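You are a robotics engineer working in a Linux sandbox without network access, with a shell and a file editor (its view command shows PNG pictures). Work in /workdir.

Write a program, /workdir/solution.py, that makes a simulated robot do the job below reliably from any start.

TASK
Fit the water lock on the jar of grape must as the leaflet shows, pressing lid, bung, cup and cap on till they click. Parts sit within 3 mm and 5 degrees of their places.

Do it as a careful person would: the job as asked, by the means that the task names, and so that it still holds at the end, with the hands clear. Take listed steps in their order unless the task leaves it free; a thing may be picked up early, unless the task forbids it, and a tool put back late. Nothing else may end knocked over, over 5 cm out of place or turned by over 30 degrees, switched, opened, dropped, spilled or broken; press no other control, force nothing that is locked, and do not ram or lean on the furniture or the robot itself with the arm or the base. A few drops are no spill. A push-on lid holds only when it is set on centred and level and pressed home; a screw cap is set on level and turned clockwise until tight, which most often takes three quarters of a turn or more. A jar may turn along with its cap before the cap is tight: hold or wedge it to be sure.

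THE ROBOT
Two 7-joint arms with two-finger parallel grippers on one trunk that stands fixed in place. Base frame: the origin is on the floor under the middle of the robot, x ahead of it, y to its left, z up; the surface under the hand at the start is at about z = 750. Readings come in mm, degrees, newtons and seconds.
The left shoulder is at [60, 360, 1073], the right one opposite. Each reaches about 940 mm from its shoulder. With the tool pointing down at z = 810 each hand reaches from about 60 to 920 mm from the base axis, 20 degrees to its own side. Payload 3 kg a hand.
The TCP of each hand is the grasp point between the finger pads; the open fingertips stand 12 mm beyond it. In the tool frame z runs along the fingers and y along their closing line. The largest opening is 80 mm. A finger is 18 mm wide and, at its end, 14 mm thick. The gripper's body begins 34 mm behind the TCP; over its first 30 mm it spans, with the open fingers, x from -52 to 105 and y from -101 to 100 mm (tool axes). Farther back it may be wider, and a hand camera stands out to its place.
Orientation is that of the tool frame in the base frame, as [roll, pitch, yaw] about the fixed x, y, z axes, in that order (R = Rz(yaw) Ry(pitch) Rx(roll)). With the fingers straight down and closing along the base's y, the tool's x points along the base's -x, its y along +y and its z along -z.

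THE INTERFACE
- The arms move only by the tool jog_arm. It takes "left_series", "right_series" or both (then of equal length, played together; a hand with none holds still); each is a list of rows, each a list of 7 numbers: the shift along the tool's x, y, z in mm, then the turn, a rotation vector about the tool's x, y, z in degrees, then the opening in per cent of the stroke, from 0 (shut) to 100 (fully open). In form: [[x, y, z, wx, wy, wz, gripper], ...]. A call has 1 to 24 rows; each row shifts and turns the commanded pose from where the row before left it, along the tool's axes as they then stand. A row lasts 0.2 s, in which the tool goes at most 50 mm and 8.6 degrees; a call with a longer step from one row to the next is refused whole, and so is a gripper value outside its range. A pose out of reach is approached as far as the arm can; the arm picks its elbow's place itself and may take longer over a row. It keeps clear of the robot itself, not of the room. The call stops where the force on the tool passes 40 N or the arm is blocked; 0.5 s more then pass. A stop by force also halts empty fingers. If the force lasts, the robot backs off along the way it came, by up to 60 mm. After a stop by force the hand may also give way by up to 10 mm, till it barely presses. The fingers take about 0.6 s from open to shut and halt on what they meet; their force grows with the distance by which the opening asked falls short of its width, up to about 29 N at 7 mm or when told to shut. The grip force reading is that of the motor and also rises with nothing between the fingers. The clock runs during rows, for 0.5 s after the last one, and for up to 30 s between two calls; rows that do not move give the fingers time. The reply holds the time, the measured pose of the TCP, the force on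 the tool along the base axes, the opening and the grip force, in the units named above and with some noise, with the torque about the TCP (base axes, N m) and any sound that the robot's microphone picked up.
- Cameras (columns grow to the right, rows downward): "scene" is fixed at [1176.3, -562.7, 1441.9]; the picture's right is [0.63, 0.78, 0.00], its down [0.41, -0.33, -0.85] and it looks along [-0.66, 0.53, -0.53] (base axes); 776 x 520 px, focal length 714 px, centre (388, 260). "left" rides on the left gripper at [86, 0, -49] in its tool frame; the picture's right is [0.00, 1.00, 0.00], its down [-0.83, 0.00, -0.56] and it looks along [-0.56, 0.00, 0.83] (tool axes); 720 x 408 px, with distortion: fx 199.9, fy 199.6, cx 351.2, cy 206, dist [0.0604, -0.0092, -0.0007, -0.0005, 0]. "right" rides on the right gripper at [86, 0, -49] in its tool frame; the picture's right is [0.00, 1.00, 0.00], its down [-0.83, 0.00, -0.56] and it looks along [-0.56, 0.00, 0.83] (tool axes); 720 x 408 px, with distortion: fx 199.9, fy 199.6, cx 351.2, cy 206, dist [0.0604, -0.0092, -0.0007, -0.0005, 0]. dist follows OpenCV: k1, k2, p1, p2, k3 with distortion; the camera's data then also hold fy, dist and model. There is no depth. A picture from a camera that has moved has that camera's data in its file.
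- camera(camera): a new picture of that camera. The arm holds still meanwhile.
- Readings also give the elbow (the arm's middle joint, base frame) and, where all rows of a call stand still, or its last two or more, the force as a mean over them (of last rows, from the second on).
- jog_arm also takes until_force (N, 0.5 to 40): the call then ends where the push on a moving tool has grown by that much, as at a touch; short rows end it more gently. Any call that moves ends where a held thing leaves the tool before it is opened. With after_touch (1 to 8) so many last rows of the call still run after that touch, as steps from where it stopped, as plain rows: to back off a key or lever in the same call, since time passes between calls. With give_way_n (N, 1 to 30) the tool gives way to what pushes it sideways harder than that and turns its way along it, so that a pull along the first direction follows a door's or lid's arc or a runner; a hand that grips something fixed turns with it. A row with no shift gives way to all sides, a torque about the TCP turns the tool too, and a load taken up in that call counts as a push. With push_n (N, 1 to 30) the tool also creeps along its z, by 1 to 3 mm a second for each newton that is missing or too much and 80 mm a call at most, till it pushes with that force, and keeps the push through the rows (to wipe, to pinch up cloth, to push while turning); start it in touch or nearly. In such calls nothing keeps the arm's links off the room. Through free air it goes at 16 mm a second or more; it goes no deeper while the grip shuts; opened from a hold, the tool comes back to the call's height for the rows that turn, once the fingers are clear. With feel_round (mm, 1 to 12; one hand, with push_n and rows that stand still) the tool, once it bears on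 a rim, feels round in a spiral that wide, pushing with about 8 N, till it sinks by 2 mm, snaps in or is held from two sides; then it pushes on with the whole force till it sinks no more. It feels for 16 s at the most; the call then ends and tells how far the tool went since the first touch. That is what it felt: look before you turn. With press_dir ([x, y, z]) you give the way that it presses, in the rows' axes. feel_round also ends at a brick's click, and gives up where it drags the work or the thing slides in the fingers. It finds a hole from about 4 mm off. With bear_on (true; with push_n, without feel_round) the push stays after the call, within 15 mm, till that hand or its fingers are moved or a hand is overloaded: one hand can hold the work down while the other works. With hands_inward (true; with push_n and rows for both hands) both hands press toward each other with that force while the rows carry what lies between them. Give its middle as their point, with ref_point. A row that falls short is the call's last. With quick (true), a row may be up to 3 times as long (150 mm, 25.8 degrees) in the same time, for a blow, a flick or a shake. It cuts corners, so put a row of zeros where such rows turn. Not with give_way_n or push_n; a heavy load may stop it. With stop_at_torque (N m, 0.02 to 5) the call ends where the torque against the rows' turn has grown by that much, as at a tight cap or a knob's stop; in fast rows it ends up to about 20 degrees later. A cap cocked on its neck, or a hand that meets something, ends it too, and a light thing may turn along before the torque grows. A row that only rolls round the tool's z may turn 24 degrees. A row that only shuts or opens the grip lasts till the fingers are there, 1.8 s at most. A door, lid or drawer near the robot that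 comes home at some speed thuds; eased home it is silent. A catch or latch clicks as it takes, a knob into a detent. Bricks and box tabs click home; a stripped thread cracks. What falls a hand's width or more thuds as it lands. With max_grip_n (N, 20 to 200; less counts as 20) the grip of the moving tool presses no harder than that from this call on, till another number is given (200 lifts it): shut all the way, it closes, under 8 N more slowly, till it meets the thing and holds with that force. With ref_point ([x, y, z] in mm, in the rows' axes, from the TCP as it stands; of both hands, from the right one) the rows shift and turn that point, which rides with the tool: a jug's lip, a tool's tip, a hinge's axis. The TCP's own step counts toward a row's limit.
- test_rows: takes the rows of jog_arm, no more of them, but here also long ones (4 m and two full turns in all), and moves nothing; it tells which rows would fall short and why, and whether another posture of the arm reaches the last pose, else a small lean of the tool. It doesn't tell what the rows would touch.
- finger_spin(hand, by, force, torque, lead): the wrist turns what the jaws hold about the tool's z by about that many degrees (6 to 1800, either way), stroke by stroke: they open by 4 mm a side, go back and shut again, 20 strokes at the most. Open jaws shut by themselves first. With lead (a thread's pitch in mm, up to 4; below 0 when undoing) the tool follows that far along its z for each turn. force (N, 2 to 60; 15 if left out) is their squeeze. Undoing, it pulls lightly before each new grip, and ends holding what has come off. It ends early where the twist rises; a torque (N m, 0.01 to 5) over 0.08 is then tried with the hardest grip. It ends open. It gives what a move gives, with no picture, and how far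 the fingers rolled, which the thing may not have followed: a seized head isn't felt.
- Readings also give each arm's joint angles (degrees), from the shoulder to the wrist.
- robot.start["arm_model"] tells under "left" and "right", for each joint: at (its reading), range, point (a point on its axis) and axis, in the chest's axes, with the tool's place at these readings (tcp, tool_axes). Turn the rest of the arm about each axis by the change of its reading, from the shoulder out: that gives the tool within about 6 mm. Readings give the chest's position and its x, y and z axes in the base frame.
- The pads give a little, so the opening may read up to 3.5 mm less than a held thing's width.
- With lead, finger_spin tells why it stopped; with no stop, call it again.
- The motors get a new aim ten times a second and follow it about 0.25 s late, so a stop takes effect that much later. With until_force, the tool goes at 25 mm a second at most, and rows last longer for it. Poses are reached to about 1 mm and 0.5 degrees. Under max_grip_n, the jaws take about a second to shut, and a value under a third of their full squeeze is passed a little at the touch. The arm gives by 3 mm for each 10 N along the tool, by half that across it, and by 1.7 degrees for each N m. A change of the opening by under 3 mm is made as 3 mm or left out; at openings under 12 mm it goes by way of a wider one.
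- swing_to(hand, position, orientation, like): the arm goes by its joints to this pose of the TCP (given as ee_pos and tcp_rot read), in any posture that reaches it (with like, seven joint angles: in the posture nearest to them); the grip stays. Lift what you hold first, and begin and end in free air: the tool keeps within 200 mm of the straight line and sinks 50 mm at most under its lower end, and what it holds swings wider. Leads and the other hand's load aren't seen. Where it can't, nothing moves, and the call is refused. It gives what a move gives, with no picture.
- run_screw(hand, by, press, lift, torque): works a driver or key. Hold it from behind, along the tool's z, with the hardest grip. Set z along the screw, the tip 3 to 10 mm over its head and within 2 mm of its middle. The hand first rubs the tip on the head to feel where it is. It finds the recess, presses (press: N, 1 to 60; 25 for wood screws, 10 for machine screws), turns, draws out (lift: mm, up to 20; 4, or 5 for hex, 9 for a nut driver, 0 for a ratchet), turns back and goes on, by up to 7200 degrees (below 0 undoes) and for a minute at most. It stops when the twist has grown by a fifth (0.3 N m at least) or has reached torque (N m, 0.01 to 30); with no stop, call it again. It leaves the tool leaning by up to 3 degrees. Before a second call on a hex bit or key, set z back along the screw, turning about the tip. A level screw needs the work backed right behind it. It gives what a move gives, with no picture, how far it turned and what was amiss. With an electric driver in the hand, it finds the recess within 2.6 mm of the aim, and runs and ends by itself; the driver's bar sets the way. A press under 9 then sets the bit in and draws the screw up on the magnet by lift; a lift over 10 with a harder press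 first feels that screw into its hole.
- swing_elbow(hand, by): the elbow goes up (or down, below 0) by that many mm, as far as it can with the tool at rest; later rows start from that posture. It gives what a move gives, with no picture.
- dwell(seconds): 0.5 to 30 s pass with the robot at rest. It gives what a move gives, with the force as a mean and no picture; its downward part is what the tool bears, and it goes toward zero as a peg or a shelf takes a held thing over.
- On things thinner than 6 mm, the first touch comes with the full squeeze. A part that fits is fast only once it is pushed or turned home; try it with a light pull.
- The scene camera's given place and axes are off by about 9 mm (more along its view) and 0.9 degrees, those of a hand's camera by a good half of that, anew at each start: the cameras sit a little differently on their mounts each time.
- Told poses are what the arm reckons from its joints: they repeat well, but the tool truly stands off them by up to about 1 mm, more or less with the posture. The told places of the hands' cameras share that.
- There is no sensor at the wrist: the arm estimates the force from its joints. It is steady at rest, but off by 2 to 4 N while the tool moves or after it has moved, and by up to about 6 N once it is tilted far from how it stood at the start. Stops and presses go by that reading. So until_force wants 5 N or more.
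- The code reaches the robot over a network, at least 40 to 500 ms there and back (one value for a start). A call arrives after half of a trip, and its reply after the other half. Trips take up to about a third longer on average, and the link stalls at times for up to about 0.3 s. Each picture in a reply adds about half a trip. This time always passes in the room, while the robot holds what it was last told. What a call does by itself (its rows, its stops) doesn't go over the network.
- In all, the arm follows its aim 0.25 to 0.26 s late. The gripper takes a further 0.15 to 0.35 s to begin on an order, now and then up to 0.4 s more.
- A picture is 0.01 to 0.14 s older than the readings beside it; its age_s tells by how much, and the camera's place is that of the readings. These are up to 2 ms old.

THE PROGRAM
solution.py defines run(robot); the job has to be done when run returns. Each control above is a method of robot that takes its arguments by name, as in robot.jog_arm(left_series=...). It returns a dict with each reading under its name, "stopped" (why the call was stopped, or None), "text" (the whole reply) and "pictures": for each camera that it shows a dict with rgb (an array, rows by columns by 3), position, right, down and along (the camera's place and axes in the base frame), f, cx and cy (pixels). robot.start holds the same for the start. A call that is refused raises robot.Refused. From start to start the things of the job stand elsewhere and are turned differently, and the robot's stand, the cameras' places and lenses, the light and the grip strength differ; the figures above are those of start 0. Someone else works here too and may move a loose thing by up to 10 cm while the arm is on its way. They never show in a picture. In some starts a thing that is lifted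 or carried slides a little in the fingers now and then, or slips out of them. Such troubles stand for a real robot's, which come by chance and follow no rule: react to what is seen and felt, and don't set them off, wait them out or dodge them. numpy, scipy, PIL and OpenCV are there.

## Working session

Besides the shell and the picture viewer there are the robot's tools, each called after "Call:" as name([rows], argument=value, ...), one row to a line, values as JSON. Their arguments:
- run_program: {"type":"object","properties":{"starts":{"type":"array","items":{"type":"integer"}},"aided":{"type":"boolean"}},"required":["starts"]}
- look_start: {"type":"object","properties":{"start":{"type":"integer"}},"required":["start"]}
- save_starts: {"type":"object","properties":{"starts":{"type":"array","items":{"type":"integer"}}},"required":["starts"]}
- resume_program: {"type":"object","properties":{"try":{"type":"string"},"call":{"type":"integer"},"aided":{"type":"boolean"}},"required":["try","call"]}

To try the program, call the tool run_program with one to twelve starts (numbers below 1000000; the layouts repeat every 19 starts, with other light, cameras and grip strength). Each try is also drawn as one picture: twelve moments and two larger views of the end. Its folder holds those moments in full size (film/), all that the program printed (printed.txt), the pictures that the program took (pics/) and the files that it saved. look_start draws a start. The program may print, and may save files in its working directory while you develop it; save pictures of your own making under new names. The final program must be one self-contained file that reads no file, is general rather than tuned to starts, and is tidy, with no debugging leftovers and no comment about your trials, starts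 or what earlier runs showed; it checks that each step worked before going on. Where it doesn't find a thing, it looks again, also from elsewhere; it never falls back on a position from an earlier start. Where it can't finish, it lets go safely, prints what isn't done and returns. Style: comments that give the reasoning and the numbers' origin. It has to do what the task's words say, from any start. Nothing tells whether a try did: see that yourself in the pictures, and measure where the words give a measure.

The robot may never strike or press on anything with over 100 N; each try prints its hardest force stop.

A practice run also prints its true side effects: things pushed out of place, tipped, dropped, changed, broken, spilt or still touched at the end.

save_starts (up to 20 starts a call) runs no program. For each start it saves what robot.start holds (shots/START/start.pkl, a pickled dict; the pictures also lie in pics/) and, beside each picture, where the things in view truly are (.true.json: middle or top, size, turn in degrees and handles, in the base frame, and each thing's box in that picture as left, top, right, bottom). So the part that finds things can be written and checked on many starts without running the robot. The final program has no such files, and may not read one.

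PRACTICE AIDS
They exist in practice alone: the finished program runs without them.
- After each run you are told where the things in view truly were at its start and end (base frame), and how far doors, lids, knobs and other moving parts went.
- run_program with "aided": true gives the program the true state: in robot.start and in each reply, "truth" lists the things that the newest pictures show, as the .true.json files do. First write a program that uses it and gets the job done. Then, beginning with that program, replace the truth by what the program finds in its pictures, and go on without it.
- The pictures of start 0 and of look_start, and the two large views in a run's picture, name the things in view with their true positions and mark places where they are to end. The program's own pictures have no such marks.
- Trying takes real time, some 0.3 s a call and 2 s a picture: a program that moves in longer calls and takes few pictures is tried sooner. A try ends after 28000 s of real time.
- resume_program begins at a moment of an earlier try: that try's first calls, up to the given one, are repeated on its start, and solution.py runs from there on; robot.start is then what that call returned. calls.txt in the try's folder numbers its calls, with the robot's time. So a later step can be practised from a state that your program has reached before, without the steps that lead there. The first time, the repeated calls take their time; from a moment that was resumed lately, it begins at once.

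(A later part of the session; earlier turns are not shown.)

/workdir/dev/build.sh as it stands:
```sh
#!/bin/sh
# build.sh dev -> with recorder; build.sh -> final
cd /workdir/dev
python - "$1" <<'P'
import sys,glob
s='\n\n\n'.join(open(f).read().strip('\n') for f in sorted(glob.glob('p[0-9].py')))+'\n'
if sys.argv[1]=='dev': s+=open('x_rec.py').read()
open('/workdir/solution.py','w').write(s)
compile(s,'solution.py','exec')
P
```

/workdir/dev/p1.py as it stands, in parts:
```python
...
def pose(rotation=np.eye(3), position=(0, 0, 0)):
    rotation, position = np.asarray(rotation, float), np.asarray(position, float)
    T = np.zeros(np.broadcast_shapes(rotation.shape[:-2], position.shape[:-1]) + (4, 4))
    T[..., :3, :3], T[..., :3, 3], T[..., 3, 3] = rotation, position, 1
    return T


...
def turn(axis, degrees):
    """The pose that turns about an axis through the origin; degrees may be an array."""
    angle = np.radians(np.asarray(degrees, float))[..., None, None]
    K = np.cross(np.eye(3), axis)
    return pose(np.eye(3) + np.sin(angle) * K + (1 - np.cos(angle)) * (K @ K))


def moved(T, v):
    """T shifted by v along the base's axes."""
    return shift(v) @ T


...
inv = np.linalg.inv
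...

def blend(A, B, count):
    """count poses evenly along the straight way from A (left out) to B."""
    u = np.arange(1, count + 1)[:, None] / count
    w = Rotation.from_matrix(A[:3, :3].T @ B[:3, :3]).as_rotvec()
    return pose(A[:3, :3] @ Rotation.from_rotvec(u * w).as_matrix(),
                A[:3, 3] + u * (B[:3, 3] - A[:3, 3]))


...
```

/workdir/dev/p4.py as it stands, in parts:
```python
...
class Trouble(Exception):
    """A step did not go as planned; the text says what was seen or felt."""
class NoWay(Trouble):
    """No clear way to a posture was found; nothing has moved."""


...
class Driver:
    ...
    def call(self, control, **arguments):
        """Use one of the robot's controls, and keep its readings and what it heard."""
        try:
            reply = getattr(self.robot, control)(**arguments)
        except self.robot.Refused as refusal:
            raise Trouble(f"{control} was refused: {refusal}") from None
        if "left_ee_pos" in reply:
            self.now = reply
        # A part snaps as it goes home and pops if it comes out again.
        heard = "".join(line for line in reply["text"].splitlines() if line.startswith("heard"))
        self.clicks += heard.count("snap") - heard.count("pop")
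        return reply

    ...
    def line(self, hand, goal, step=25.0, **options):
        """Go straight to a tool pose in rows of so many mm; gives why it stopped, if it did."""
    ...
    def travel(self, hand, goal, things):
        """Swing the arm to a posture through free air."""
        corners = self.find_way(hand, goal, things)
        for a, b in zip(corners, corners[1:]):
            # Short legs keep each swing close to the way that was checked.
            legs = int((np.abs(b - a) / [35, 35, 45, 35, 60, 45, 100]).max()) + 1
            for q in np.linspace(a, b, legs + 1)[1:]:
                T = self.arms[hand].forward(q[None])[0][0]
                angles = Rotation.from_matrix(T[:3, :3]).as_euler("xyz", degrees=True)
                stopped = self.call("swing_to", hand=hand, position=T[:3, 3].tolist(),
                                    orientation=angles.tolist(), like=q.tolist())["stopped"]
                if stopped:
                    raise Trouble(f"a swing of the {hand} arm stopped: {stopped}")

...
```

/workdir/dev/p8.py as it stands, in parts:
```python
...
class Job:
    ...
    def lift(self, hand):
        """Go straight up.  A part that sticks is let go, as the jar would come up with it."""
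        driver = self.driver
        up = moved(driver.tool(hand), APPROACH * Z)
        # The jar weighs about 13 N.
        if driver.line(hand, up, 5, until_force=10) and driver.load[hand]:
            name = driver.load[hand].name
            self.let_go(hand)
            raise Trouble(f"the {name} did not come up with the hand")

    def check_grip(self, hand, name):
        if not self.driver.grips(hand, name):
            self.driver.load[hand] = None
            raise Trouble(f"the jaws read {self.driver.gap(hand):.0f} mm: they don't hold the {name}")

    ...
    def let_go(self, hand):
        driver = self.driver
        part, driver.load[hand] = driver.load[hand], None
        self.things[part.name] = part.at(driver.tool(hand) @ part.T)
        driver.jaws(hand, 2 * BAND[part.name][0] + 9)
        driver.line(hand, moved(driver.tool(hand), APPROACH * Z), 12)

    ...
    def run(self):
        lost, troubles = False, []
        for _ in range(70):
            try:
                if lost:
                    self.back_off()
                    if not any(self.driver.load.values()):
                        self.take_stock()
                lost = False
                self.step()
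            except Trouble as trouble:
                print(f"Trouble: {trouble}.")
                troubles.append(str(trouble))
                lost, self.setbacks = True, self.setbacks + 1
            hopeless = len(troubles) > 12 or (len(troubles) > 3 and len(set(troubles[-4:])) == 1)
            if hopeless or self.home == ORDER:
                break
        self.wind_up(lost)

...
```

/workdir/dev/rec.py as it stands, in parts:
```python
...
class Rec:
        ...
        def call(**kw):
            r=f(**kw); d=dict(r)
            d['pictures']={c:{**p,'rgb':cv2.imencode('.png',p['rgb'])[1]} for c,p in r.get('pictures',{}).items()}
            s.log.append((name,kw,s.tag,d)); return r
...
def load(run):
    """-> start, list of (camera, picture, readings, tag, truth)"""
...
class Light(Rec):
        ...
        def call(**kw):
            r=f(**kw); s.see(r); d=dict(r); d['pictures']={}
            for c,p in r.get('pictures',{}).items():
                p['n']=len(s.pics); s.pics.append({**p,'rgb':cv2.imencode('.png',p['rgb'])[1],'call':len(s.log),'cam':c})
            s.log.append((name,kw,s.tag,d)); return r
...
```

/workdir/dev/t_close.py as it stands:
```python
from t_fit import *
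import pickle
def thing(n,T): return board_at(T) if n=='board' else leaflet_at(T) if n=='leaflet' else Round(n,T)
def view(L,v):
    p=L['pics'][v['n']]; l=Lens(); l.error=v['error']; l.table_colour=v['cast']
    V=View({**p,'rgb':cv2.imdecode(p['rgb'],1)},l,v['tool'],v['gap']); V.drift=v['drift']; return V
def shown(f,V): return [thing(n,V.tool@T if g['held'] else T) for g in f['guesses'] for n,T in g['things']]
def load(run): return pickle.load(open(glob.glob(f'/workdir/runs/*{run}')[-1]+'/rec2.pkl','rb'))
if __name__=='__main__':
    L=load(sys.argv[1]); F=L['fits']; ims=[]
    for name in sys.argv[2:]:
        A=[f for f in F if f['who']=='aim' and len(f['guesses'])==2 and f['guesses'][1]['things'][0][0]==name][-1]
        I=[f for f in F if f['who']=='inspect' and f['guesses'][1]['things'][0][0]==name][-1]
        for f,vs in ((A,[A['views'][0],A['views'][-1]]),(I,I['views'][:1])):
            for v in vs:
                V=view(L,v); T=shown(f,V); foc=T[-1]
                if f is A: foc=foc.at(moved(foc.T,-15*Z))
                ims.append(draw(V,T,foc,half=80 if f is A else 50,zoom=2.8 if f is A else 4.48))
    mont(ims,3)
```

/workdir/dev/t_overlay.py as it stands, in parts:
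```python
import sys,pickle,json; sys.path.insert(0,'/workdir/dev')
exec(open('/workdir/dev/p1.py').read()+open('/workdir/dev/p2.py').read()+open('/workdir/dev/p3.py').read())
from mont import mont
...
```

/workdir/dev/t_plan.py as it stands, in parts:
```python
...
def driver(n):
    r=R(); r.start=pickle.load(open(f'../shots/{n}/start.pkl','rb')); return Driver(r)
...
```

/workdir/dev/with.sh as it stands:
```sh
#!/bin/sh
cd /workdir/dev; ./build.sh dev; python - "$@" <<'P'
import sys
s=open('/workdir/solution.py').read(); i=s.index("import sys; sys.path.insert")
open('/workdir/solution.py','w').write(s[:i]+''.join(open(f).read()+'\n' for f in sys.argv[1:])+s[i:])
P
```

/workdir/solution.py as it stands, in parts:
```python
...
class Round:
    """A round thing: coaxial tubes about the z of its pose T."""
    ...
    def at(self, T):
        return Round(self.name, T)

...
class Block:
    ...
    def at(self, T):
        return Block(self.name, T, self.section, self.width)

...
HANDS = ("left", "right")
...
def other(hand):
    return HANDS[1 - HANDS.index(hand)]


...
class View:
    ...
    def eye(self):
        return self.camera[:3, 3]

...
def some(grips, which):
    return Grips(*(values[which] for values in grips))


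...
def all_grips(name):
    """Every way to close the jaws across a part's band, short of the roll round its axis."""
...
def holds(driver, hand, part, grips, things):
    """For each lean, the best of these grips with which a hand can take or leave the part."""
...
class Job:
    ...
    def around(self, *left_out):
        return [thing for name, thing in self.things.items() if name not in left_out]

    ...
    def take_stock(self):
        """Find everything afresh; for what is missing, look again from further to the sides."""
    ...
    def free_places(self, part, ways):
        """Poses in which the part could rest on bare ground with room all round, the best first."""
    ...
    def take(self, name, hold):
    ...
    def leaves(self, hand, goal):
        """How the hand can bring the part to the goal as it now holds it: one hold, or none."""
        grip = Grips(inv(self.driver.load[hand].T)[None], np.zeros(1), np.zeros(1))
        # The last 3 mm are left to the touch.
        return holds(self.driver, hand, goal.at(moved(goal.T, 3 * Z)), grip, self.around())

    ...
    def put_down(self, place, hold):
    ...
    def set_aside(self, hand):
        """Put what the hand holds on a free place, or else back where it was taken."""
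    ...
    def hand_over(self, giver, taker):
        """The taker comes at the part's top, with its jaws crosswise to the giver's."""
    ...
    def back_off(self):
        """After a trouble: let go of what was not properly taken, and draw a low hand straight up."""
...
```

```bash
cd /workdir/dev; cat p6.py; cat x_flip.py x_off.py x_rec.py t_run.py
```

```text
# ------------------------------------------------------------------------------ finding things

MUST = BOARD + 107           # level of the must in the jar


def votes(name, views, things, points):
    """How well the points have a thing's colour, 0 to 1, in the views that see them."""
    flat = points.reshape(-1, 3)
    seen = np.array([view.sees(flat, things) for view in views])
    tint = np.array([view.sample(view.tint(name), view.project(flat)) for view in views])
    return ((seen * tint).sum(0) / (seen.sum(0) + 0.3)).reshape(points.shape[:-1])


def slide(name, views, things, centre, half, cell, shapes):
    """Slide shapes over a square about the centre; gives the places and each shape's scores there.

    A shape is two sets of points: those that should have the thing's colour, those that shouldn't.
    Only on a thing itself do all views agree on its colour, so the votes are squared."""
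    shapes = [[np.round(points / cell).astype(int) for points in shape] for shape in shapes]
    every = np.vstack([points for shape in shapes for points in shape])
    reach, levels, n = np.abs(every[:, :2]).max(), np.unique(every[:, 2]), int(half / cell)
    steps = np.arange(-n - reach, n + reach + 1) * cell
    grid = np.stack(np.meshgrid(centre[0] + steps, centre[1] + steps, levels * cell, indexing="ij"), -1)
    windows = np.lib.stride_tricks.sliding_window_view(
        votes(name, views, things, grid) ** 2, (2 * n + 1, 2 * n + 1), (0, 1))

    def mean(p):
        return windows[p[:, 0] + reach, p[:, 1] + reach, np.searchsorted(levels, p[:, 2])].mean(0)

    places = grid[reach:-reach, reach:-reach, 0].reshape(-1, 3) * [1, 1, 0]
    return places, np.array([(mean(inside) - mean(outside)).ravel() for inside, outside in shapes])


def best_of(places, scores):
    shape, place = np.unravel_index(scores.argmax(), scores.shape)
    return shape, places[place], scores.max()


def find_jar(views, lidded):
    """The jar, by the pink disc of its must or by the lid on it; None if it is not seen."""
    name, z, radius = ("lid", BOARD + SEAT["lid"] + 13, 42) if lidded else ("jar", MUST, 50)
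    _, place, score = best_of(*slide(name, views, [], (650, 0), 480, 5.0,
                                     [(disc(radius, z), ring(radius + 22, z))]))
    return Round("jar", shift(place + BOARD * Z)) if score > 0.2 else None


def find_board(views, things, near):
    def frame(grow):
        x, y = 130 + grow, 210 + grow
        return np.array([p for u in np.linspace(-0.9, 0.9, 9) for s in (-1, 1)
                         for p in ((u * x, s * y, BOARD), (s * x, u * y, BOARD))])

    turns = turn(Z, np.arange(-90, 90, 3))
    shape, place, score = best_of(*slide("board", views, things, near, 180, 4.0,
                                         [(apply(T, frame(-10)), apply(T, frame(10))) for T in turns]))
    return board_at(moved(turns[shape], place + TABLE * Z)) if score > 0.2 else None


def find_holder(views, things, board):
    """The wooden peg on the board that the cup can stand in: a dark hole with wood all round."""
    top = BOARD + 28
    places, dark = slide("hole", views, things, board.middle, 220, 2.0, [(disc(3, top), ring(12, top))])
    likely = places[np.argsort(-dark[0])[:400]]
    wood = votes("board", views, things, likely[:, None] + ring(12, top)).mean(1)
    score = np.sort(dark[0])[::-1][:400] * (wood > 0.6)
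    return Round("holder", shift(likely[score.argmax()] + BOARD * Z)) if score.max() > 0.1 else None


def find_leaflet(views, things, near):
    """The leaflet, by its white page.  The floor and the robot's stand are as colourless, but only
    the leaflet has bare table at both its ends."""
    def page(u, y):
        return [-134 * u, y, TABLE + 265 * u]

    across, ends = np.linspace(-195, 195, 9), (-226, 226)
    inside = np.array([page(u, y) for u in (0.04, 0.25, 0.5) for y in across])
    outside = np.array([[14, y, TABLE] for y in across] + [page(u, y) for u in (0.04, 0.25, 0.5) for y in ends])
    beside = np.array([[x, y, TABLE] for x in (15, 0, -15, -30) for y in ends])
    turns = turn(Z, np.arange(0, 360, 4))
    (places, paper), (_, table) = (
        slide(name, views, things, near, 520, 8.0, [(apply(T, yes), apply(T, no)) for T in turns])
        for name, yes, no in (("leaflet", inside, outside), ("table", beside, inside)))
    shape, place, score = best_of(places, paper + table / 2)
    return leaflet_at(moved(turns[shape], place + TABLE * Z)) if score > 0.5 else None


# Leans of a part's axis from upright at which it can rest: standing, propped on the board's edge,
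# lying, upside down.
LEANS = {"lid": (0, 10, 155, 180), "bung": (0, 18, 72, 90, 180), "cup": (0, 78, 90, 102, 180),
         "bell": (0, 72, 90), "cap": (0, 18, 90)}


# The share of a part's outline that must be met in the pictures; the clear cup's edges are faint.
FOUND = {"lid": 0.55, "bung": 0.6, "cup": 0.42, "bell": 0.55, "cap": 0.6}


def resting_ways(name, leans, grounds):
    """The part in each way that it may rest, its middle over the origin."""
    ways = []
    for lean in leans:
        for yaw in np.linspace(0, 360, 1 + int(30 * np.sin(np.radians(lean))), endpoint=False):
            part = Round(name, turn(Z, yaw) @ turn(Y, lean))
            for ground in grounds:
                ways.append(part.at(moved(part.T, [*-part.middle[:2], ground - part.lowest()])))
    return ways


# A part's lean when it lies on flat ground, and the middle of the length on which it then bears.
LYING = {"bung": (72, 12), "cup": (90, 52), "bell": (90, 20)}


def laid(part, lean, ground):
    """The part turned the shortest way to a lean and set on level ground."""
    hinge = unit(np.cross(Z, part.axis) + 1e-9 * Y)
    part = part.at(shift(part.middle) @ turn(hinge, lean - angle_between(part.axis, Z))
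                   @ shift(-part.middle) @ part.T)
    return part.at(moved(part.T, (ground - part.lowest()) * Z))


def at_rest(part, board):
    """Where a part can only rest flat, that tells its lean and height better than pictures do."""
    lean = angle_between(part.axis, Z)
    if lean < 15 or lean > 174:
        flat, foot = 180 * (lean > 90), apply(part.T, ring(part.radius, part.height / 2))
    elif part.name in LYING and abs(lean - LYING[part.name][0]) < 8:
        flat, middle = LYING[part.name]
        foot = apply(part.T, np.outer([0, 2 * middle], Z))
        foot = np.linspace(*foot) if part.name != "cup" else np.linspace(*foot)[12:-12]
    else:
        return part
    outside = board.distance(np.vstack([foot.mean(0), foot]) * [1, 1, 0] + (BOARD - 4) * Z)
    ground = BOARD if outside[0] < -2 else TABLE if outside.min() > 0 else np.inf
    return laid(part, flat, ground) if abs(part.lowest() - ground) < 5 else part


def teeters(part, board):
    """Whether a part lies on the board with its weight within 8 mm of the edge."""
    if part.name not in LYING or abs(part.axis[2]) > 0.1 or part.lowest() < BOARD - 3:
        return False
    weight = part.T[:3, 3] + LYING[part.name][1] * part.axis
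    return board.distance(ring(8, BOARD - 4) + weight * [1, 1, 0]).max() > 0


def right_way_round(part, views, things):
    """The bell's and the cap's outlines are the same both ways round, so their ends are told apart
    by the shading: the inside is darker than the rim by 0.4 or more (log brightness) in the open
    end, and by 0.15 at most in the closed one.  Close views count for more."""
    if part.name not in ("bell", "cap"):
        return part
    (bore, radius), evidence = part.tubes[0, :2], 0
    for view in views:
        for h, sign in ((0, -1), (part.height, 1)):
            rim, inside = apply(part.T, ring((bore + radius) / 2, h)), apply(part.T, disc(bore - 2.7, h))
            sight = view.eye - rim.mean(0)
            if angle_between(sight, sign * part.axis) < 66 and view.sees(rim, things).all():
                rim, inside = (view.sample(view.colour()[2], view.project(p)) for p in (rim, inside))
                evidence += sign * (np.median(rim) - np.percentile(inside, 25) - 0.3) / (sight @ sight)
    return part.at(part.T @ shift(part.height * Z) @ turn(X, 180)) if evidence > 0 else part


def find_near(ways, views, things, centre, half):
    """The part in one of these ways of resting near a place, by its colour and then its edges."""
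    name, size = ways[0].name, np.hypot(ways[0].radius, ways[0].height / 2)
    # Points spread evenly through the part: the best pose is the one that fills most of the patch.
    body = np.vstack([ring(0.8 * r, h, 1 + int(r * r / 20)) for _, r, h0, h1 in ways[0].tubes
                      for h in np.arange(h0 + 1.5, h1, 3)])
    spots, scores = slide(name, views, things, centre, half, 2.0,
                          [(apply(way.T, body), ring(size + 12, way.middle[2])) for way in ways])
    guesses = []
    for k in np.argsort(-scores.max(1)):
        way = ways[k].at(moved(ways[k].T, spots[scores[k].argmax()]))
        # The best few that differ in their lean or point well apart.
        if len(guesses) < 8 and not any(abs(way.axis[2] - g.things[0].axis[2]) < 1e-6 and
                                        angle_between(way.axis, g.things[0].axis) < 60
                                        for g in guesses):
            guesses.append(Guess([way], (5, 5, 3), 8))
    for guess in guesses:
        fit([guess], views, things, (4, 3, 2, 1.5))
    grounds = [way.lowest() for way in ways]
    resting = [g for g in guesses if min(grounds) - 4 < g.things[0].lowest() < max(grounds) + 5]
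    best = max(resting, key=lambda guess: guess.agreement * (guess.seen > 25), default=None)
    return best.things[0] if best and best.agreement >= FOUND[name] and best.seen > 25 else None


def find_part(name, views, things, near):
    """A loose part on the table or the board: the three best patches of its colour are tried."""
    ways = resting_ways(name, LEANS[name], (TABLE, (TABLE + BOARD) / 2, BOARD))
    size = np.hypot(ways[0].radius, ways[0].height / 2)
    places, (score,) = slide(name, views, things, near, 440, 4.0, [
        (disc(0.8 * ways[0].radius, BOARD + 12), ring(size + 12, BOARD + 12))])
    for _ in range(3):
        patch = places[score.argmax()]
        if score.max() < 0.1:
            break
        score[np.linalg.norm(places - patch, axis=1) < 40] = 0
        part = find_near(ways, views, things, patch, 26)
        if part:
            return part
    return None


def find_perched(name, views, stack):
    """A part that has come to rest on the stack: anywhere from its seat to the top, or on the lid."""
    top = max(thing.top[2] for thing in stack)
    grounds = list(np.linspace(BOARD + SEAT[name], top, 5)) + [BOARD + SEAT["lid"] + 13]
    part = find_near(resting_ways(name, (0, 15, 35, 72, 90), grounds), views, stack, stack[0].middle, 44)
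    return part and right_way_round(part, views, stack)


def fit_in_hand(part, view, first):
    """Fit a held part (posed in the tool frame) to a picture; also tells whether it has shifted.

    One picture tells the depth poorly, and a highlight may pass for an edge, so the part is kept
    close to where it was unless it fits clearly better elsewhere.  Only the first picture may move
    it sideways: that shows where this camera sees the plane midway between the pads."""
    def tried(x, z, pitch, freedom, reaches):
        across, along, degrees = freedom
        guess = Guess([part.at(shift([x, 0, z]) @ turn(Y, pitch) @ part.T)],
                      (across, 1 if first else 0.02, along), (0.02, degrees, 0.02), held=True)
        fit([guess], [view], reaches=reaches)
        return guess

    def merit(guess):
        return guess.agreement - 0.01 * min(sum(gap_between(guess.things[0].T, part.T)), 20)

    best = unmoved = tried(0, 0, 0, (0.4, 0.4, 0.6), (3, 2, 1.5))
    # A carried part slides along the fingers and turns a little; it goes further, and across them,
    # only as the jaws shut or when it is knocked.
    slides = itertools.product((0,), (-3, 0, 3, 6, 10), (-6, 0, 6))
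    knocks = itertools.product((-6, 0, 6), (-6, 0, 6, 12), (-24, -12, 0, 12, 24))
    for starts, freedom, below in ((slides, (0.3, 2.5, 2), 0.85),
                                   (knocks, (2.5, 2.5, 4), (0.85 if first else 0.55) * FOUND[part.name])):
        if best.agreement < below:
            rival = max((tried(*start, freedom, (6, 4, 3, 2, 1.5)) for start in starts), key=merit)
            if merit(rival) > best.agreement + 0.07:
                best = rival
    return best, best is not unmoved

# dev only: first lay a part upside down, to exercise the turning over
_run0=Job.run
def _flip(self,name):
    global seating_grips
    part=self.things[name]; g=all_grips(name); up=some(g,np.abs(g.leans)<=20)
    hold=min([h for hand in HANDS for h in holds(self.driver,hand,part,up,self.around(name))],key=lambda h:h.cost)
    self.take(name,hold)
    down=some(g,(g.leans==180)&(g.poses[:,2,3]+12<=part.height-3)); keep=seating_grips
    seating_grips=lambda *a:down._replace(leans=0*down.leans)
    try: self.hand_over(hold.hand,other(hold.hand))
    finally: seating_grips=keep
    hand=other(hold.hand)
    for place in self.free_places(part,[Round(name,turn(X,180))]):
        for h in self.leaves(hand,place):
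            self.put_down(place,h); print('flipped',name); return self.take_stock()
def _run(self):
    self.take_stock()
    for name in FLIP: _flip(self,name)
    _run0(self)
Job.run=_run
FLIP=['cap','bung']

# dev only: drop the bell off centre on purpose, to exercise the nudge
_aim0 = Job.aim
_n=[0]
def _aim(self, name, hold):
    tool=_aim0(self,name,hold)
    if name=='bell' and _n[0]==0:
        _n[0]+=1
        rng=np.random.default_rng(int(self.things['jar'].T[0,3]*7))
        a=rng.uniform(0,2*np.pi); r=rng.uniform(2.5,4)
        v=np.array([r*np.cos(a),r*np.sin(a),0]); print('offset',v.round(1))
        tool=moved(tool,v); self.driver.settle(hold.hand,moved(tool,(self.entry(name)+3)*Z))
    return tool
Job.aim=_aim


import sys; sys.path.insert(0,'/workdir/dev')
import rec as _rec
run = _rec.instrument(globals())
from t_close import *
def summary(run,verbose):
    L=pickle.load(open(run+'/rec2.pkl','rb')); log=L['log']; out=[]; tr=L['events'][-1]['truth']
    for e in L['events']:
        m=e['m']; T=e['truth']; s=None
        heard=' '.join(l[7:] for _,_,_,d in log[e['i0']:e['i1']] for l in d['text'].splitlines() if l.startswith('heard'))
        if m=='take': s=f"\n   {e['args'][0]} {e['args'][1][0][0]} c{e['args'][1][1]} l{e['args'][1][2]}"
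        elif m=='aim' and 'trouble' not in e:
            (h,(n,Tl,tool,taken)),=e['load'].items(); p=Round(n,tool@Tl); j=e['things']['jar'][:3,3]
            top=T[(['jar']+ORDER)[ORDER.index(n)] if n!='cap' else 'cup']['centre']
            s=f"aim(stack{(j-top)[:2].round(1)})"
        elif m=='press_home':
            a=[x for x in L['events'] if x['m']=='aim' and x['i0']==e['i0']][0]
            if a.get('ret') is not None:
                h=e['args'][1][0]; s=''
                for n,kw,_,d in log[a['i1']:e['i1']]:
                    if 'until_force' in kw or 'push_n' in kw: s+=f"{'F' if 'feel_round' in kw else ''}{kw.get('push_n','t')}{(d[h+'_ee_pos']-a['ret'][:3,3]).round(0).astype(int)}".replace('  ',' ').replace('[ ','[')
                s+=' '+heard
        elif m=='inspect' and e['args'][0] not in e['things']: s='insp-none'
        elif m=='inspect' and 'trouble' not in e:
            n=e['args'][0]; p=Round(n,e['things'][n]); j=e['things']['jar'][:3,3]
            s=f"insp{(p.T[:3,3]-j-SEAT[n]*Z).round(1)}t{angle_between(p.axis,Z):.0f}"+(f" true{np.subtract(T[n]['centre'],T['cup']['centre'])[:2]}" if n=='bell' else '')
        elif m in('nudge','press_from_above','put_down','take_stock','back_off','hand_over','find_jar_again'): s=f"{m} {heard}".strip()
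        if m=='measure_held' and e['load']:
            (h,(n,Tl,tool,taken)),=e['load'].items(); p=Round(n,tool@Tl); err=(p.middle-T[n]['centre'])@tool[:3,:3]
            dt=angle_between(p.axis,Z)-T[n]['tilt']
            if verbose or abs(err).max()>2.5 or abs(dt)>2.5: s=f"held{err.round(1)}t{dt:.0f}"
            if out and 'prev' in dir() and prev[0]==n and prev[2]>lasttake and not np.allclose(prev[1],taken): s=(s or '')+f" SLID{np.round(gap_between(prev[1],taken),1)}"
            prev=(n,taken,e['i0'])
        if m=='take': lasttake=e['i0']
        if 'trouble' in e and not any(e['trouble'] in o for o in out[-2:]): s=(s or '')+f" !!{e['trouble']}"
        if s: out.append(s)
    j=np.array(tr['jar']['centre']); want={'lid':928,'bung':941,'cup':969,'bell':979,'cap':1006}
    errs={n:(np.linalg.norm(np.subtract(tr[n]['centre'],[*j[:2],want[n]])),tr[n]['tilt']) for n in ORDER}
    ok=all(a<=3 and b<=5 for a,b in errs.values())
    print(run.split('/')[-1],'layout',int(run.split('start')[-1])%19,'OK' if ok else 'FAIL',[round(float(a),1) for a,b in errs.values()],*out)
if __name__=='__main__':
    for run in sorted(glob.glob(f'/workdir/runs/{sys.argv[1]}*')): summary(run,len(sys.argv)>2)
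```

```bash
cd /workdir/dev; cat rec.py; cat > x_flip.py <<'E'

# dev only: first lay a part upside down, to exercise the turning over
_run0=Job.run
def _flip(self,name):
    global seating_grips
    part=self.things[name]; g=all_grips(name); up=some(g,np.abs(g.leans)<=20)
    hold=min([h for hand in HANDS for h in holds(self.driver,hand,part,up,self.around(name))],key=lambda h:h.cost)
    self.take(name,hold)
    down=some(g,(g.leans==180)&(g.poses[:,2,3]+12<=part.height-5)); keep=seating_grips
    print('down grips',len(down.costs))
    seating_grips=lambda *a:down._replace(leans=0*down.leans)
    try: self.hand_over(hold.hand,other(hold.hand))
    finally: seating_grips=keep
    hand=other(hold.hand)
    print('held',self.driver.load[hand].T.round(1))
    for place in self.free_places(part,[Round(name,turn(X,180))]):
        place=place.at(moved(place.T,2*Z))
        for h in self.leaves(hand,place):
            self.put_down(place,h); print('flipped',name); return self.take_stock()
    print('no place'); self.set_aside(hand); self.take_stock()
def _run(self):
    self.take_stock()
    for name in FLIP:
        try: _flip(self,name)
        except Trouble as t:
            print('harness',t); self.back_off()
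            for hand in HANDS:
                if self.driver.load[hand]: self.set_aside(hand)
            self.take_stock()
    _run0(self)
Job.run=_run
FLIP=['cap','bung']
E
python - <<'E'
import re
p='/workdir/dev/p4.py'; s=open(p).read()
s=s.replace('''                angles = Rotation.from_matrix(T[:3, :3]).as_euler("xyz", degrees=True)
                stopped = self.call("swing_to", hand=hand, position=T[:3, 3].tolist(),
                                    orientation=angles.tolist(), like=q.tolist())["stopped"]
''','''                stopped = self.call("swing_to", hand=hand, position=T[:3, 3].tolist(),
                                    orientation=roll_pitch_yaw(T), like=q.tolist())["stopped"]
''')
s=s.replace('''    """No clear way to a posture was found; nothing has moved."""''','''    """A move was not begun: no clear way was found, or the robot refused it."""''')
s=s.replace('''raise Trouble(f"{control} was refused: {refusal}") from None''','''raise NoWay(f"{control} was refused: {refusal}") from None''')
open(p,'w').write(s)
p='/workdir/dev/p1.py'; s=open(p).read()
s=s.replace('''def blend(A, B, count):''','''def roll_pitch_yaw(T):
    """The robot's three angles for a pose.  The yaw is taken off first, so that they also hold
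    where the pitch is 90 degrees."""
    yaw = np.degrees(np.arctan2(T[1, 0], T[0, 0]))
    R = turn(Z, -yaw) @ T
    return [*np.degrees([np.arctan2(-R[1, 2], R[1, 1]), np.arctan2(-R[2, 0], R[0, 0])]).tolist(), float(yaw)]


def blend(A, B, count):''')
open(p,'w').write(s)
E
./build.sh; cd ..; python - <<'E'
import solution as S, numpy as np
from scipy.spatial.transform import Rotation
w=0
for i in range(2000):
    e=np.random.uniform(-180,180,3); 
    if i%2: e[1]=np.random.choice([90,-90])
    R=Rotation.from_euler('xyz',e,degrees=True)
    a=S.roll_pitch_yaw(S.pose(R.as_matrix()))
    w=max(w,(Rotation.from_euler('xyz',a,degrees=True)*R.inv()).magnitude())
print(w)
for n in ('cap','bung','lid'):
    g=S.all_grips(n); m=g.leans==180
    print(n,sorted(set(g.poses[m,2,3].round(1))), S.Round(n,np.eye(4)).height)
E
```

```text
"""dev only: records what a run saw"""
import pickle, cv2, numpy as np
class Rec:
    def __init__(s, robot): s._r=robot; s.start=robot.start; s.Refused=robot.Refused; s.log=[]; s.tag=''
    def __getattr__(s, name):
        f=getattr(s._r,name)
        def call(**kw):
            r=f(**kw); d=dict(r)
            d['pictures']={c:{**p,'rgb':cv2.imencode('.png',p['rgb'])[1]} for c,p in r.get('pictures',{}).items()}
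            s.log.append((name,kw,s.tag,d)); return r
        return call
    def save(s,name='rec.pkl'): pickle.dump(dict(start=dict(s.start),log=s.log),open(name,'wb'))
def load(run):
    """-> start, list of (camera, picture, readings, tag, truth)"""
    L=pickle.load(open(run+'/rec.pkl','rb')); now=L['start']; out=[]
    for name,kw,tag,d in L['log']:
        if 'left_ee_pos' in d: now=d
        for c,p in d['pictures'].items():
            out.append((c,{**p,'rgb':cv2.imdecode(p['rgb'],1)},now,tag,d.get('truth')))
    return L['start'],out

SHORT={'water lock bell':'bell','collared lid':'lid','rubber bung':'bung','water lock cup':'cup','vented cap':'cap','jar of grape must':'jar','wine board':'board','water lock leaflet':'leaflet'}
class Light(Rec):
    """records readings and numbers the pictures (the run's pics/ folder has them)"""
    def __init__(s,robot):
        Rec.__init__(s,robot); s.truth={}; s.pics=[]; s.see(robot.start)
    def see(s,d):
        for t in d.get('truth') or []: s.truth[SHORT.get(t['name'],t['name'])]=t
    def __getattr__(s,name):
        f=getattr(s._r,name)
        def call(**kw):
            r=f(**kw); s.see(r); d=dict(r); d['pictures']={}
            for c,p in r.get('pictures',{}).items():
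                p['n']=len(s.pics); s.pics.append({**p,'rgb':cv2.imencode('.png',p['rgb'])[1],'call':len(s.log),'cam':c})
            s.log.append((name,kw,s.tag,d)); return r
        return call
SCENE=False
def instrument(G):
    import sys
    fit,init,run0=G['fit'],G['View'].__init__,G['run']; out=[]; R=[]
    def spy(guesses,views,others=(),*a,**k):
        before=[[(t.name,t.T) for t in g.things] for g in guesses]
        fit(guesses,views,others,*a,**k); who=sys._getframe(1).f_code.co_name
        if who=='track': who=sys._getframe(2).f_code.co_name+'/'+str(len(a and a[0]))
        if who=='tried': who='measure_held'
        if who=='find_near' or (who=='measure_held' and len(k['reaches'])>3): return
        out.append(dict(who=who,i=len(R[0].log),truth=dict(R[0].truth),others=[(t.name,t.T) for t in others],
            guesses=[dict(held=g.held,before=b,things=[(t.name,t.T) for t in g.things],agreement=g.agreement,seen=g.seen) for g,b in zip(guesses,before)],
            views=[dict(n=v.n,error=v.lens.error.copy(),drift=v.drift.copy(),cast=v.lens.table_colour,tool=v.tool,gap=v.gap) for v in views]))
    def keep(self,picture,*a,**k): init(self,picture,*a,**k); self.n=picture.get('n')
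    G['View'].__init__=keep; G['fit']=spy
    J=G['Job']; ev=[]
    def wrap(m):
        f=getattr(J,m)
        def g(self,*a,**k):
            e=dict(m=m,i0=len(R[0].log),args=[x if isinstance(x,(str,int,float)) else (x.hand,round(float(x.cost),1),int(x.lean)) if hasattr(x,'lean') else getattr(x,'name',None) for x in a]); ev.append(e)
            try:
                r=f(self,*a,**k); e['ret']=r if isinstance(r,np.ndarray) else None
                if SCENE and m in('measure_held','take_stock'): e['scene']=R[0].camera(camera='scene')['pictures']['scene']['n']; e['view']=getattr(r,'n',None)
                return r
            except G['Trouble'] as t: e['trouble']=str(t); raise
            finally: e.update(i1=len(R[0].log),truth=dict(R[0].truth),things={n:t.T for n,t in self.things.items()},load={h:(l.name,l.T,self.driver.tool(h),self.taken.T) for h,l in self.driver.load.items() if l},clicks=self.driver.clicks)
        setattr(J,m,g)
    for m in ('take_stock','take','measure_held','aim','press_home','drop_in','inspect','nudge','press_from_above','put_down','back_off','hand_over','find_jar_again'): wrap(m)
    def run(robot):
        R.append(Light(robot))
        try: run0(R[0])
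        finally: pickle.dump(dict(start=dict(robot.start),log=R[0].log,pics=R[0].pics,fits=out,events=ev),open('rec2.pkl','wb'))
    return run
8.05419985795132e-16
cap [np.float64(-3.0), np.float64(-1.5), np.float64(0.0), np.float64(1.5), np.float64(3.0), np.float64(4.5), np.float64(6.0), np.float64(7.5), np.float64(9.0), np.float64(10.5), np.float64(12.0), np.float64(13.5)] 14.0
bung [np.float64(9.5), np.float64(11.0), np.float64(12.5), np.float64(14.0), np.float64(15.5), np.float64(17.0), np.float64(18.5), np.float64(20.0), np.float64(21.5), np.float64(23.0), np.float64(24.5), np.float64(26.0)] 26.0
lid [] 29.0
```

```bash
cd /workdir/dev; sed -i 's/part.height-5))/part.height-4))/' x_flip.py; ./with.sh x_flip.py x_off.py
```

```text
(no output)
```

Call:
run_program(starts=[115,117,119], aided=true)

```text
start 115: the program crashed; ended at 216 s after 160 calls; force stops 0; side effects: lock bung is still touched; picture: runs/022_start115/film.png
truly, at the start (base frame, mm): water lock bell middle [818.0, 21.0, 778.0], turned 74.0 degrees; collared lid middle [692.0, -229.0, 772.0], turned -110.0 degrees; rubber bung middle [789.0, -175.0, 771.0], turned -2.0 degrees; water lock cup middle [605.0, 83.0, 779.0], turned -118.0 degrees; vented cap middle [780.0, 80.0, 765.0], turned -87.0 degrees; jar of grape must middle [670.0, -75.0, 840.0], turned 90.0 degrees; water lock leaflet middle [440.0, -379.0, 883.0], turned 91.0 degrees; wine board middle [690.0, -75.0, 768.0], turned 90.0 degrees
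truly, at the end (base frame, mm): water lock bell middle [818.0, 21.0, 778.0], turned 74.0 degrees; collared lid middle [692.0, -229.0, 772.0], turned -110.0 degrees; rubber bung middle [450.0, -3.0, 1100.0], turned 178.0 degrees; water lock cup middle [606.0, 81.0, 779.0], turned -54.0 degrees; vented cap middle [594.0, 200.0, 757.0], turned 69.0 degrees; jar of grape must middle [670.0, -75.0, 840.0], turned 90.0 degrees; water lock leaflet middle [440.0, -379.0, 883.0], turned 91.0 degrees; wine board middle [690.0, -75.0, 768.0], turned 90.0 degrees
down grips 5
held [[ 1.  -0.   0.  -0.4]
 [ 0.   1.   0.  -0.4]
 [-0.  -0.   1.  -1.1]
 [ 0.   0.   0.   1. ]]
flipped cap
down grips 5
held [[  1.    0.    0.   -0.4]
 [ -0.    1.   -0.   -0.9]
 [ -0.    0.    1.  -11. ]
 [  0.    0.    0.    1. ]]
no place
harness there is no place to put the bung down
Traceback (most recent call last):
  File "solution.py", line 2028, in _run
    try: _flip(self,name)
         ~~~~~^^^^^^^^^^^
  File "solution.py", line 2024, in _flip
    print('no place'); self.set_aside(hand); self.take_stock()
                       ~~~~~~~~~~~~~~^^^^^^
  File "solution.py", line 1672, in set_aside
    raise Trouble(f"there is no place to put the {part.name} down")
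<run_path>.Trouble: there is no place to put the bung down

During handling of the above exception, another exception occurred:

Traceback (most recent call last):
  File "/workdir/dev/rec.py", line 67, in run
    try: run0(R[0])
         ~~~~^^^^^^
  File "solution.py", line 2002, in run
    Job(robot).run()
    ~~~~~~~~~~~~~~^^
  File "solution.py", line 2032, in _run
    if self.driver.load[hand]: self.set_aside(hand)
                               ~~~~~~~~~~~~~~^^^^^^
  File "solution.py", line 1672, in set_aside
    raise Trouble(f"there is no place to put the {part.name} down")
<run_path>.Trouble: there is no place to put the bung down

start 117: the program ran to its end; ended at 669 s after 532 calls; force stops 0; side effects: none; picture: runs/022_start117/film.png
truly, at the start (base frame, mm): water lock bell middle [658.0, -316.0, 778.0], turned 35.0 degrees; collared lid middle [560.0, -299.0, 772.0], turned -36.0 degrees; rubber bung middle [630.0, -21.0, 771.0], turned -172.0 degrees; water lock cup middle [491.0, 74.0, 779.0], turned 26.0 degrees; vented cap middle [694.0, 0.0, 765.0], turned 10.0 degrees; water lock leaflet middle [334.0, -359.0, 883.0], turned 92.0 degrees; jar of grape must middle [570.0, -125.0, 840.0], turned 90.0 degrees; wine board middle [590.0, -125.0, 768.0], turned 90.0 degrees
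truly, at the end (base frame, mm): water lock bell middle [571.0, -125.0, 978.0], turned 36.0 degrees; collared lid middle [571.0, -125.0, 928.0], turned -49.0 degrees; rubber bung middle [572.0, -124.0, 941.0], turned -165.0 degrees; water lock cup middle [572.0, -124.0, 969.0], turned 22.0 degrees; vented cap middle [572.0, -124.0, 1006.0], turned -10.0 degrees; water lock leaflet middle [334.0, -359.0, 883.0], turned 92.0 degrees
down grips 5
held [[ 1.   0.  -0.   1.6]
 [-0.   1.   0.  -0.1]
 [ 0.  -0.   1.   1.2]
 [ 0.   0.   0.   1. ]]
flipped cap
down grips 5
held [[ 1.   0.  -0.   0.8]
 [-0.   1.   0.   0.1]
 [ 0.  -0.   1.  -9.2]
 [ 0.   0.   0.   1. ]]
flipped bung
The lid is fitted.
Turning the bung over.
The bung is fitted.
The cup is fitted.
offset [2.6 0.3 0. ]
The bell is fitted.
Turning the cap over.
The cap is fitted.
The water lock is fitted.

start 119: the program ran to its end; ended at 760 s after 457 calls; force stops 0; side effects: none; picture: runs/022_start119/film.png
truly, at the start (base frame, mm): water lock bell middle [678.0, -121.0, 778.0], turned -70.0 degrees; collared lid middle [682.0, -244.0, 772.0], turned 126.0 degrees; rubber bung middle [643.0, 16.0, 771.0], turned 89.0 degrees; water lock cup middle [512.0, 140.0, 779.0], turned 117.0 degrees; vented cap middle [699.0, 84.0, 765.0], turned -23.0 degrees; water lock leaflet middle [323.0, -364.0, 883.0], turned 86.0 degrees; jar of grape must middle [570.0, -75.0, 840.0], turned 90.0 degrees
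truly, at the end (base frame, mm): water lock bell middle [571.0, -77.0, 979.0], turned -71.0 degrees; collared lid middle [571.0, -75.0, 928.0], turned 133.0 degrees; rubber bung middle [571.0, -75.0, 941.0], turned -166.0 degrees; water lock cup middle [571.0, -75.0, 969.0], turned 62.0 degrees; vented cap middle [571.0, -75.0, 1006.0], turned -69.0 degrees; water lock leaflet middle [323.0, -364.0, 883.0], turned 86.0 degrees
harness the cap is not where it was seen
down grips 5
held [[  1.   -0.   -0.1   0.4]
 [  0.    1.    0.    1.4]
 [  0.1  -0.    1.  -12.3]
 [  0.    0.    0.    1. ]]
flipped bung
The lid is fitted.
Turning the bung over.
The bung is fitted.
The cup is fitted.
offset [ 1.4 -2.5  0. ]
The bell is fitted.
The cap is fitted.
The water lock is fitted.
```

```bash
cd /workdir/dev; python t_run.py 022 | cut -c1-700; cat t_nudge.py; python t_nudge.py 022
```

```text
022_start115 layout 1 FAIL [220.3, 280.8, 254.0, 267.4, 378.7] take_stock 
   cap l c0.4 l-10 hand_over held[-0.5  0.  -2.7]t-0 SLID[ 16.2 168.3] put_down take_stock 
   bung r c0.1 l-20 held[-2.9  0.4 -1.5]t2 hand_over held[-2.6 -0.1 -1.3]t-0  SLID[ 38.1 157.4] back_off
022_start117 layout 3 OK [0.0, 1.4, 1.4, 1.0, 1.4] take_stock 
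   cap l c0.1 l0 hand_over  SLID[ 11.9 179.7] put_down take_stock 
   bung l c0.0 l0 hand_over  SLID[ 29.6 178.3] put_down take_stock 
   lid r c0.1 l0 t[0 0 2]16[0 0 1] snap aim(stack[-0.7  0.3]) insp[-0.2 -0.1  0.5]t1 
   bung r c0.2 l180 hand_over  SLID[ 40.1 179.2] t[0 -1 11]F16[0 -2 1]16[1 -3 0]24[1 -3 -2] snap aim(stack[0.3 0.7])  SLID[2.9 0.7] insp[ 0.1 -0.2 -0.1]t1 
   cup l c1.5 l40 t[0 -1 1]16[0 -1 0] snap aim(stack[1.1 0.7]) insp[-0.7  1.6 -0.1]t2 
   bell r c0.3 l0 aim(stack[-1.1 -0.4]) insp[ 2.9  1.2 -1.1]t0 true[3. 0.] nudge insp[-0.4 -0.2 -1. ]t0 true[ 0. -1.] 
   cap l c0.0 l180 hand_over held[-0.3 -0.2  0.3]t-3 SLID[  1.4 177.4] t[1 0 8]F16[2 1 -2] snap aim(stack[-0.9 -0. ]) insp[ 0.5  0.4 -0.8]t1
022_start119 layout 5 OK [0.0, 0.0, 0.0, 2.0, 0.0] take_stock 
   cap l c0.0 l0 !!the cap is not where it was seen back_off take_stock 
   bung l c0.2 l20 hand_over  SLID[2.  0.6] held[0.7 1.6 0.2]t-3 SLID[ 39.9 155.6] put_down held[ 0.1  1.8 -0.6]t3 take_stock 
   lid r c0.1 l0 held[0.9 1.4 0.5]t3 t[0 -1 2]16[0 -1 1] snap aim(stack[-1.4  1.5]) held[1.3 1.7 0. ]t-3 held[ 0.4  1.9 -0.1]t-3 insp[0.4 0.  0.1]t1 
   bung l c0.2 l180 hand_over  SLID[7.6 0.2]  SLID[ 33.5 179.1] t[2 0 9]F16[2 0 -1]16[3 1 -1]24[3 1 -2] snap aim(stack[-1.7  1.3]) insp[ 0.6 -0.8 -0.3]t2 
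   cup l c3.5 l80 t[0 1 1]16[0 1 1]24[0 1 -1] snap aim(stack[4.3 1.3]) held[ 1.   0.6 -3. ]t0 held[ 0.6  0.8 -3.2]t0 held[ 1.2  0.4 -3.2]t0 insp[0.3 0.8 0.7]t1 
   bell r c1.0 l30 held[1.3 1.7 0.2]t4 aim(stack[-0.3 -1.3]) held[ 1.1  1.5 -0.1]t-3 held[ 1.2  1.2 -0.2]t-3 held[ 1.1  1.8 -0.2]t-3 insp[ 1.  -0.5 -0.9]t0 true[ 0. -2.] 
   cap l c0.0 l0 t[0 -1 1]16[0 -1 0] snap aim(stack[0.9 0.6]) insp[0.5 0.3 1.1]t2
from t_close import *
for run in sorted(glob.glob('/workdir/runs/'+sys.argv[1]+'*')):
    if not glob.glob(run+'/rec2.pkl'): continue
    L=pickle.load(open(run+'/rec2.pkl','rb')); log=L['log']
    for k,e in enumerate(L['events']):
        if e['m']!='nudge': continue
        c=np.array(e['truth']['cup']['centre']); c[2]=998
        ins=[x for x in L['events'] if x['m']=='inspect' and 'bell' in x['things']]
        b=[x for x in ins if x['i1']<=e['i0']][-1]; a=[x for x in ins if x['i0']>=e['i1']][0]
        f=lambda x:(x['things']['bell'][:2,3]-x['things']['jar'][:2,3]).round(1)
        print(run[-8:],'before',f(b),'after',f(a),'stack err',(b['things']['jar'][:2,3]-c[:2]).round(1))
        js=[i for i in range(e['i0'],e['i1']) if 'until_force' in log[i][1]]
        for i in range(js[0]-1,js[-1]):
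            n,kw,_,d=log[i]; h=[k[:-7] for k in kw if k.endswith('_series')][0]
            print('    ',h,len(kw[h+'_series']),(np.array(d[h+'_ee_pos'])-c-[0,0,12]).round(1),'yaw',round(d[h+'_tcp_rot'][2]),np.round(d[h+'_wrist_force'],1),(d['stopped'] or '')[:30])
start117 before [2.9 1.2] after [-0.4 -0.2] stack err [-0.9 -0.7]
     right 1 [-24.9  -4.3  18.9] yaw -80 [-2.4  0.1  1.3] 
     right 12 [-23.9  -4.2   1. ] yaw -80 [-2.9  0.1  3.5] stopped in row 11 (right hand)
     right 1 [-23.9  -4.1   0.9] yaw -80 [-3.2  0.3  5.4] 
     right 5 [-25.9  -5.    0.8] yaw -80 [-0.1  1.8  6.6] 
```

```bash
cd /workdir/dev; cat t_slip.py; ls ../runs | wc -l; timeout 500 python t_slip.py 2>&1 | tail -40 | cut -c1-300
```

```text
from t_close import *
for run in sorted(glob.glob('/workdir/runs/01[4-9]*')+glob.glob('/workdir/runs/0[2-9]*')):
    if not glob.glob(run+'/rec2.pkl'): continue
    L=pickle.load(open(run+'/rec2.pkl','rb')); log=L['log']
    for i,(n,kw,_,d) in enumerate(log):
        if 'left the tool' in (d.get('stopped') or ''):
            h=kw.get('hand') or [k[:-7] for k in kw if k.endswith('_series')][0]
            tk=[e for e in L['events'] if e['m']=='take' and e['i0']<=i][-1]; name=tk['args'][0]
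            shut=[j for j in range(tk['i0'],i+1) if log[j][0]=='jog_arm' and log[j][1].get(h+'_series',[[1]*7])[0][6]==0][0]
            prev=[x[3] for x in log[:i] if 'left_ee_pos' in x[3]][-1]
            after=[e for e in L['events'] if e['m']=='take_stock' and e['i0']>i][0]['truth'][name]
            print(run[-11:],name,'lean',tk['args'][1][2],n,'dt grip',round(d['time_s']-log[shut][3]['time_s'],1),'call dur',round(d['time_s']-prev['time_s'],1),'from',np.round(prev[h+'_ee_pos']),'at',np.round(d[h+'_ee_pos']),'goal',np.round(kw.get('position',0)),'grip z',round(log[shut][3][h+'_ee_pos'][2]),'rest',after['centre'],after['tilt'])
76
016_start74 bung lean 30 swing_to dt grip 11.3 call dur 1.8 from [468. 127. 958.] at [531.  82. 972.] goal [596.  19. 992.] grip z 772 rest [500.0, 103.0, 763.0] 180
016_start75 cup lean -120 jog_arm dt grip 3.2 call dur 2.2 from [ 841. -208.  773.] at [ 841. -208.  811.] goal 0 grip z 773 rest [841.0, -205.0, 771.0] 90
017_start92 bell lean 50 swing_to dt grip 41.5 call dur 2.8 from [ 571. -305. 1131.] at [ 507. -472. 1180.] goal [ 507. -472. 1179.] grip z 767 rest [494.0, -477.0, 762.0] 90
18_start109 cup lean 40 swing_to dt grip 7.8 call dur 2.3 from [499. 171. 836.] at [530. 133. 884.] goal [561.  74. 967.] grip z 782 rest [171.0, 312.0, 758.0] 90
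18_start110 bell lean 0 jog_arm dt grip 3.8 call dur 3.0 from [739. 136. 802.] at [739. 136. 858.] goal 0 grip z 802 rest [739.0, 135.0, 778.0] 0
19_start104 cap lean 10 swing_to dt grip 8.6 call dur 1.4 from [ 501. -104.  958.] at [527. -98. 978.] goal [ 596.  -73. 1043.] grip z 772 rest [523.0, -103.0, 763.0] 164
19_start104 cap lean 0 swing_to dt grip 50.5 call dur 1.7 from [ 681.  -25. 1081.] at [ 682.  201. 1148.] goal [ 662.  263. 1161.] grip z 772 rest [669.0, 275.0, 757.0] 180
Traceback (most recent call last):
  File "/workdir/dev/t_slip.py", line 9, in <module>
    shut=[j for j in range(tk['i0'],i+1) if log[j][0]=='jog_arm' and log[j][1].get(h+'_series',[[1]*7])[0][6]==0][0]
         ~~~~~~~~~~~~~~~~~~~~~~~~~~~~~~~~~~~~~~~~~~~~~~~~~~~~~~~~~~~~~~~~~~~~~~~~~~~~~~~~~~~~~~~~~~~~~~~~~~~~~~~~^^^
IndexError: list index out of range
```

```bash
cd /workdir/dev; python - <<'E'
p='/workdir/dev/p8.py'; s=open(p).read()
old=s[s.index('        # The jar weighs about 13 N.\n'):s.index('    def check_grip')]
new='''        stopped = driver.line(hand, up, 5, until_force=10)       # the jar weighs about 13 N
        if stopped and driver.load[hand]:
            name = driver.load[hand].name
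            self.let_go(hand)
            raise Trouble(f"lifting the {name} {stopped}")

'''
s=s.replace(old,new)
s=s.replace('''            except Trouble as trouble:
                print(f"Trouble: {trouble}.")
                troubles.append''','''            except (Trouble, ValueError) as trouble:     # a fit to a useless picture may not solve
                print(f"Trouble: {trouble}.")
                troubles.append''')
open(p,'w').write(s)
E
grep -h "stopped" ../runs/018_start110/calls.txt | head; python - <<'E'
import pickle,glob,collections,re
c=collections.Counter()
for r in glob.glob('/workdir/runs/01[6-9]*/rec2.pkl'):
    L=pickle.load(open(r,'rb'))
    for n,kw,_,d in L['log']:
        if d.get('stopped'): c[n,re.sub(r'[\d.]+','#',d['stopped'])]+=1
for k,v in c.items(): print(k,v)
E
cat > x_skip.py <<'E'

# dev only: leave each part unpressed once, to exercise the press from above
_ptc=Job.press_till_click; _done=set()
def _p(self,hand):
    if self.next not in _done:
        _done.add(self.next); print('skip',self.next,self.driver.clicks); return
    _ptc(self,hand)
Job.press_till_click=_p
E
./with.sh x_skip.py x_off.py
```

```text
('jog_arm', "stopped in row # (left hand): the force on the tool changed by as much as was asked; the commanded pose now lies on the row's line, as far along as the tool got") 56
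('jog_arm', "stopped in row # (right hand): the force on the tool changed by as much as was asked; the commanded pose now lies on the row's line, as far along as the tool got") 69
('jog_arm', 'stopped in row # (right hand): it sank and bears again, or is held from two sides; the commanded pose is now the measured one') 18
('jog_arm', 'stopped in row # (left hand): it sank and bears again, or is held from two sides; the commanded pose is now the measured one') 14
('swing_to', 'stopped (left hand): the held thing left the tool; the commanded pose is now the measured one') 5
('swing_to', 'stopped (right hand): the held thing left the tool; the commanded pose is now the measured one') 2
('jog_arm', 'stopped in row # (right hand): the held thing left the tool; the commanded pose is now the measured one') 1
('jog_arm', 'stopped in row # (left hand): the held thing left the tool; the commanded pose is now the measured one') 1
```

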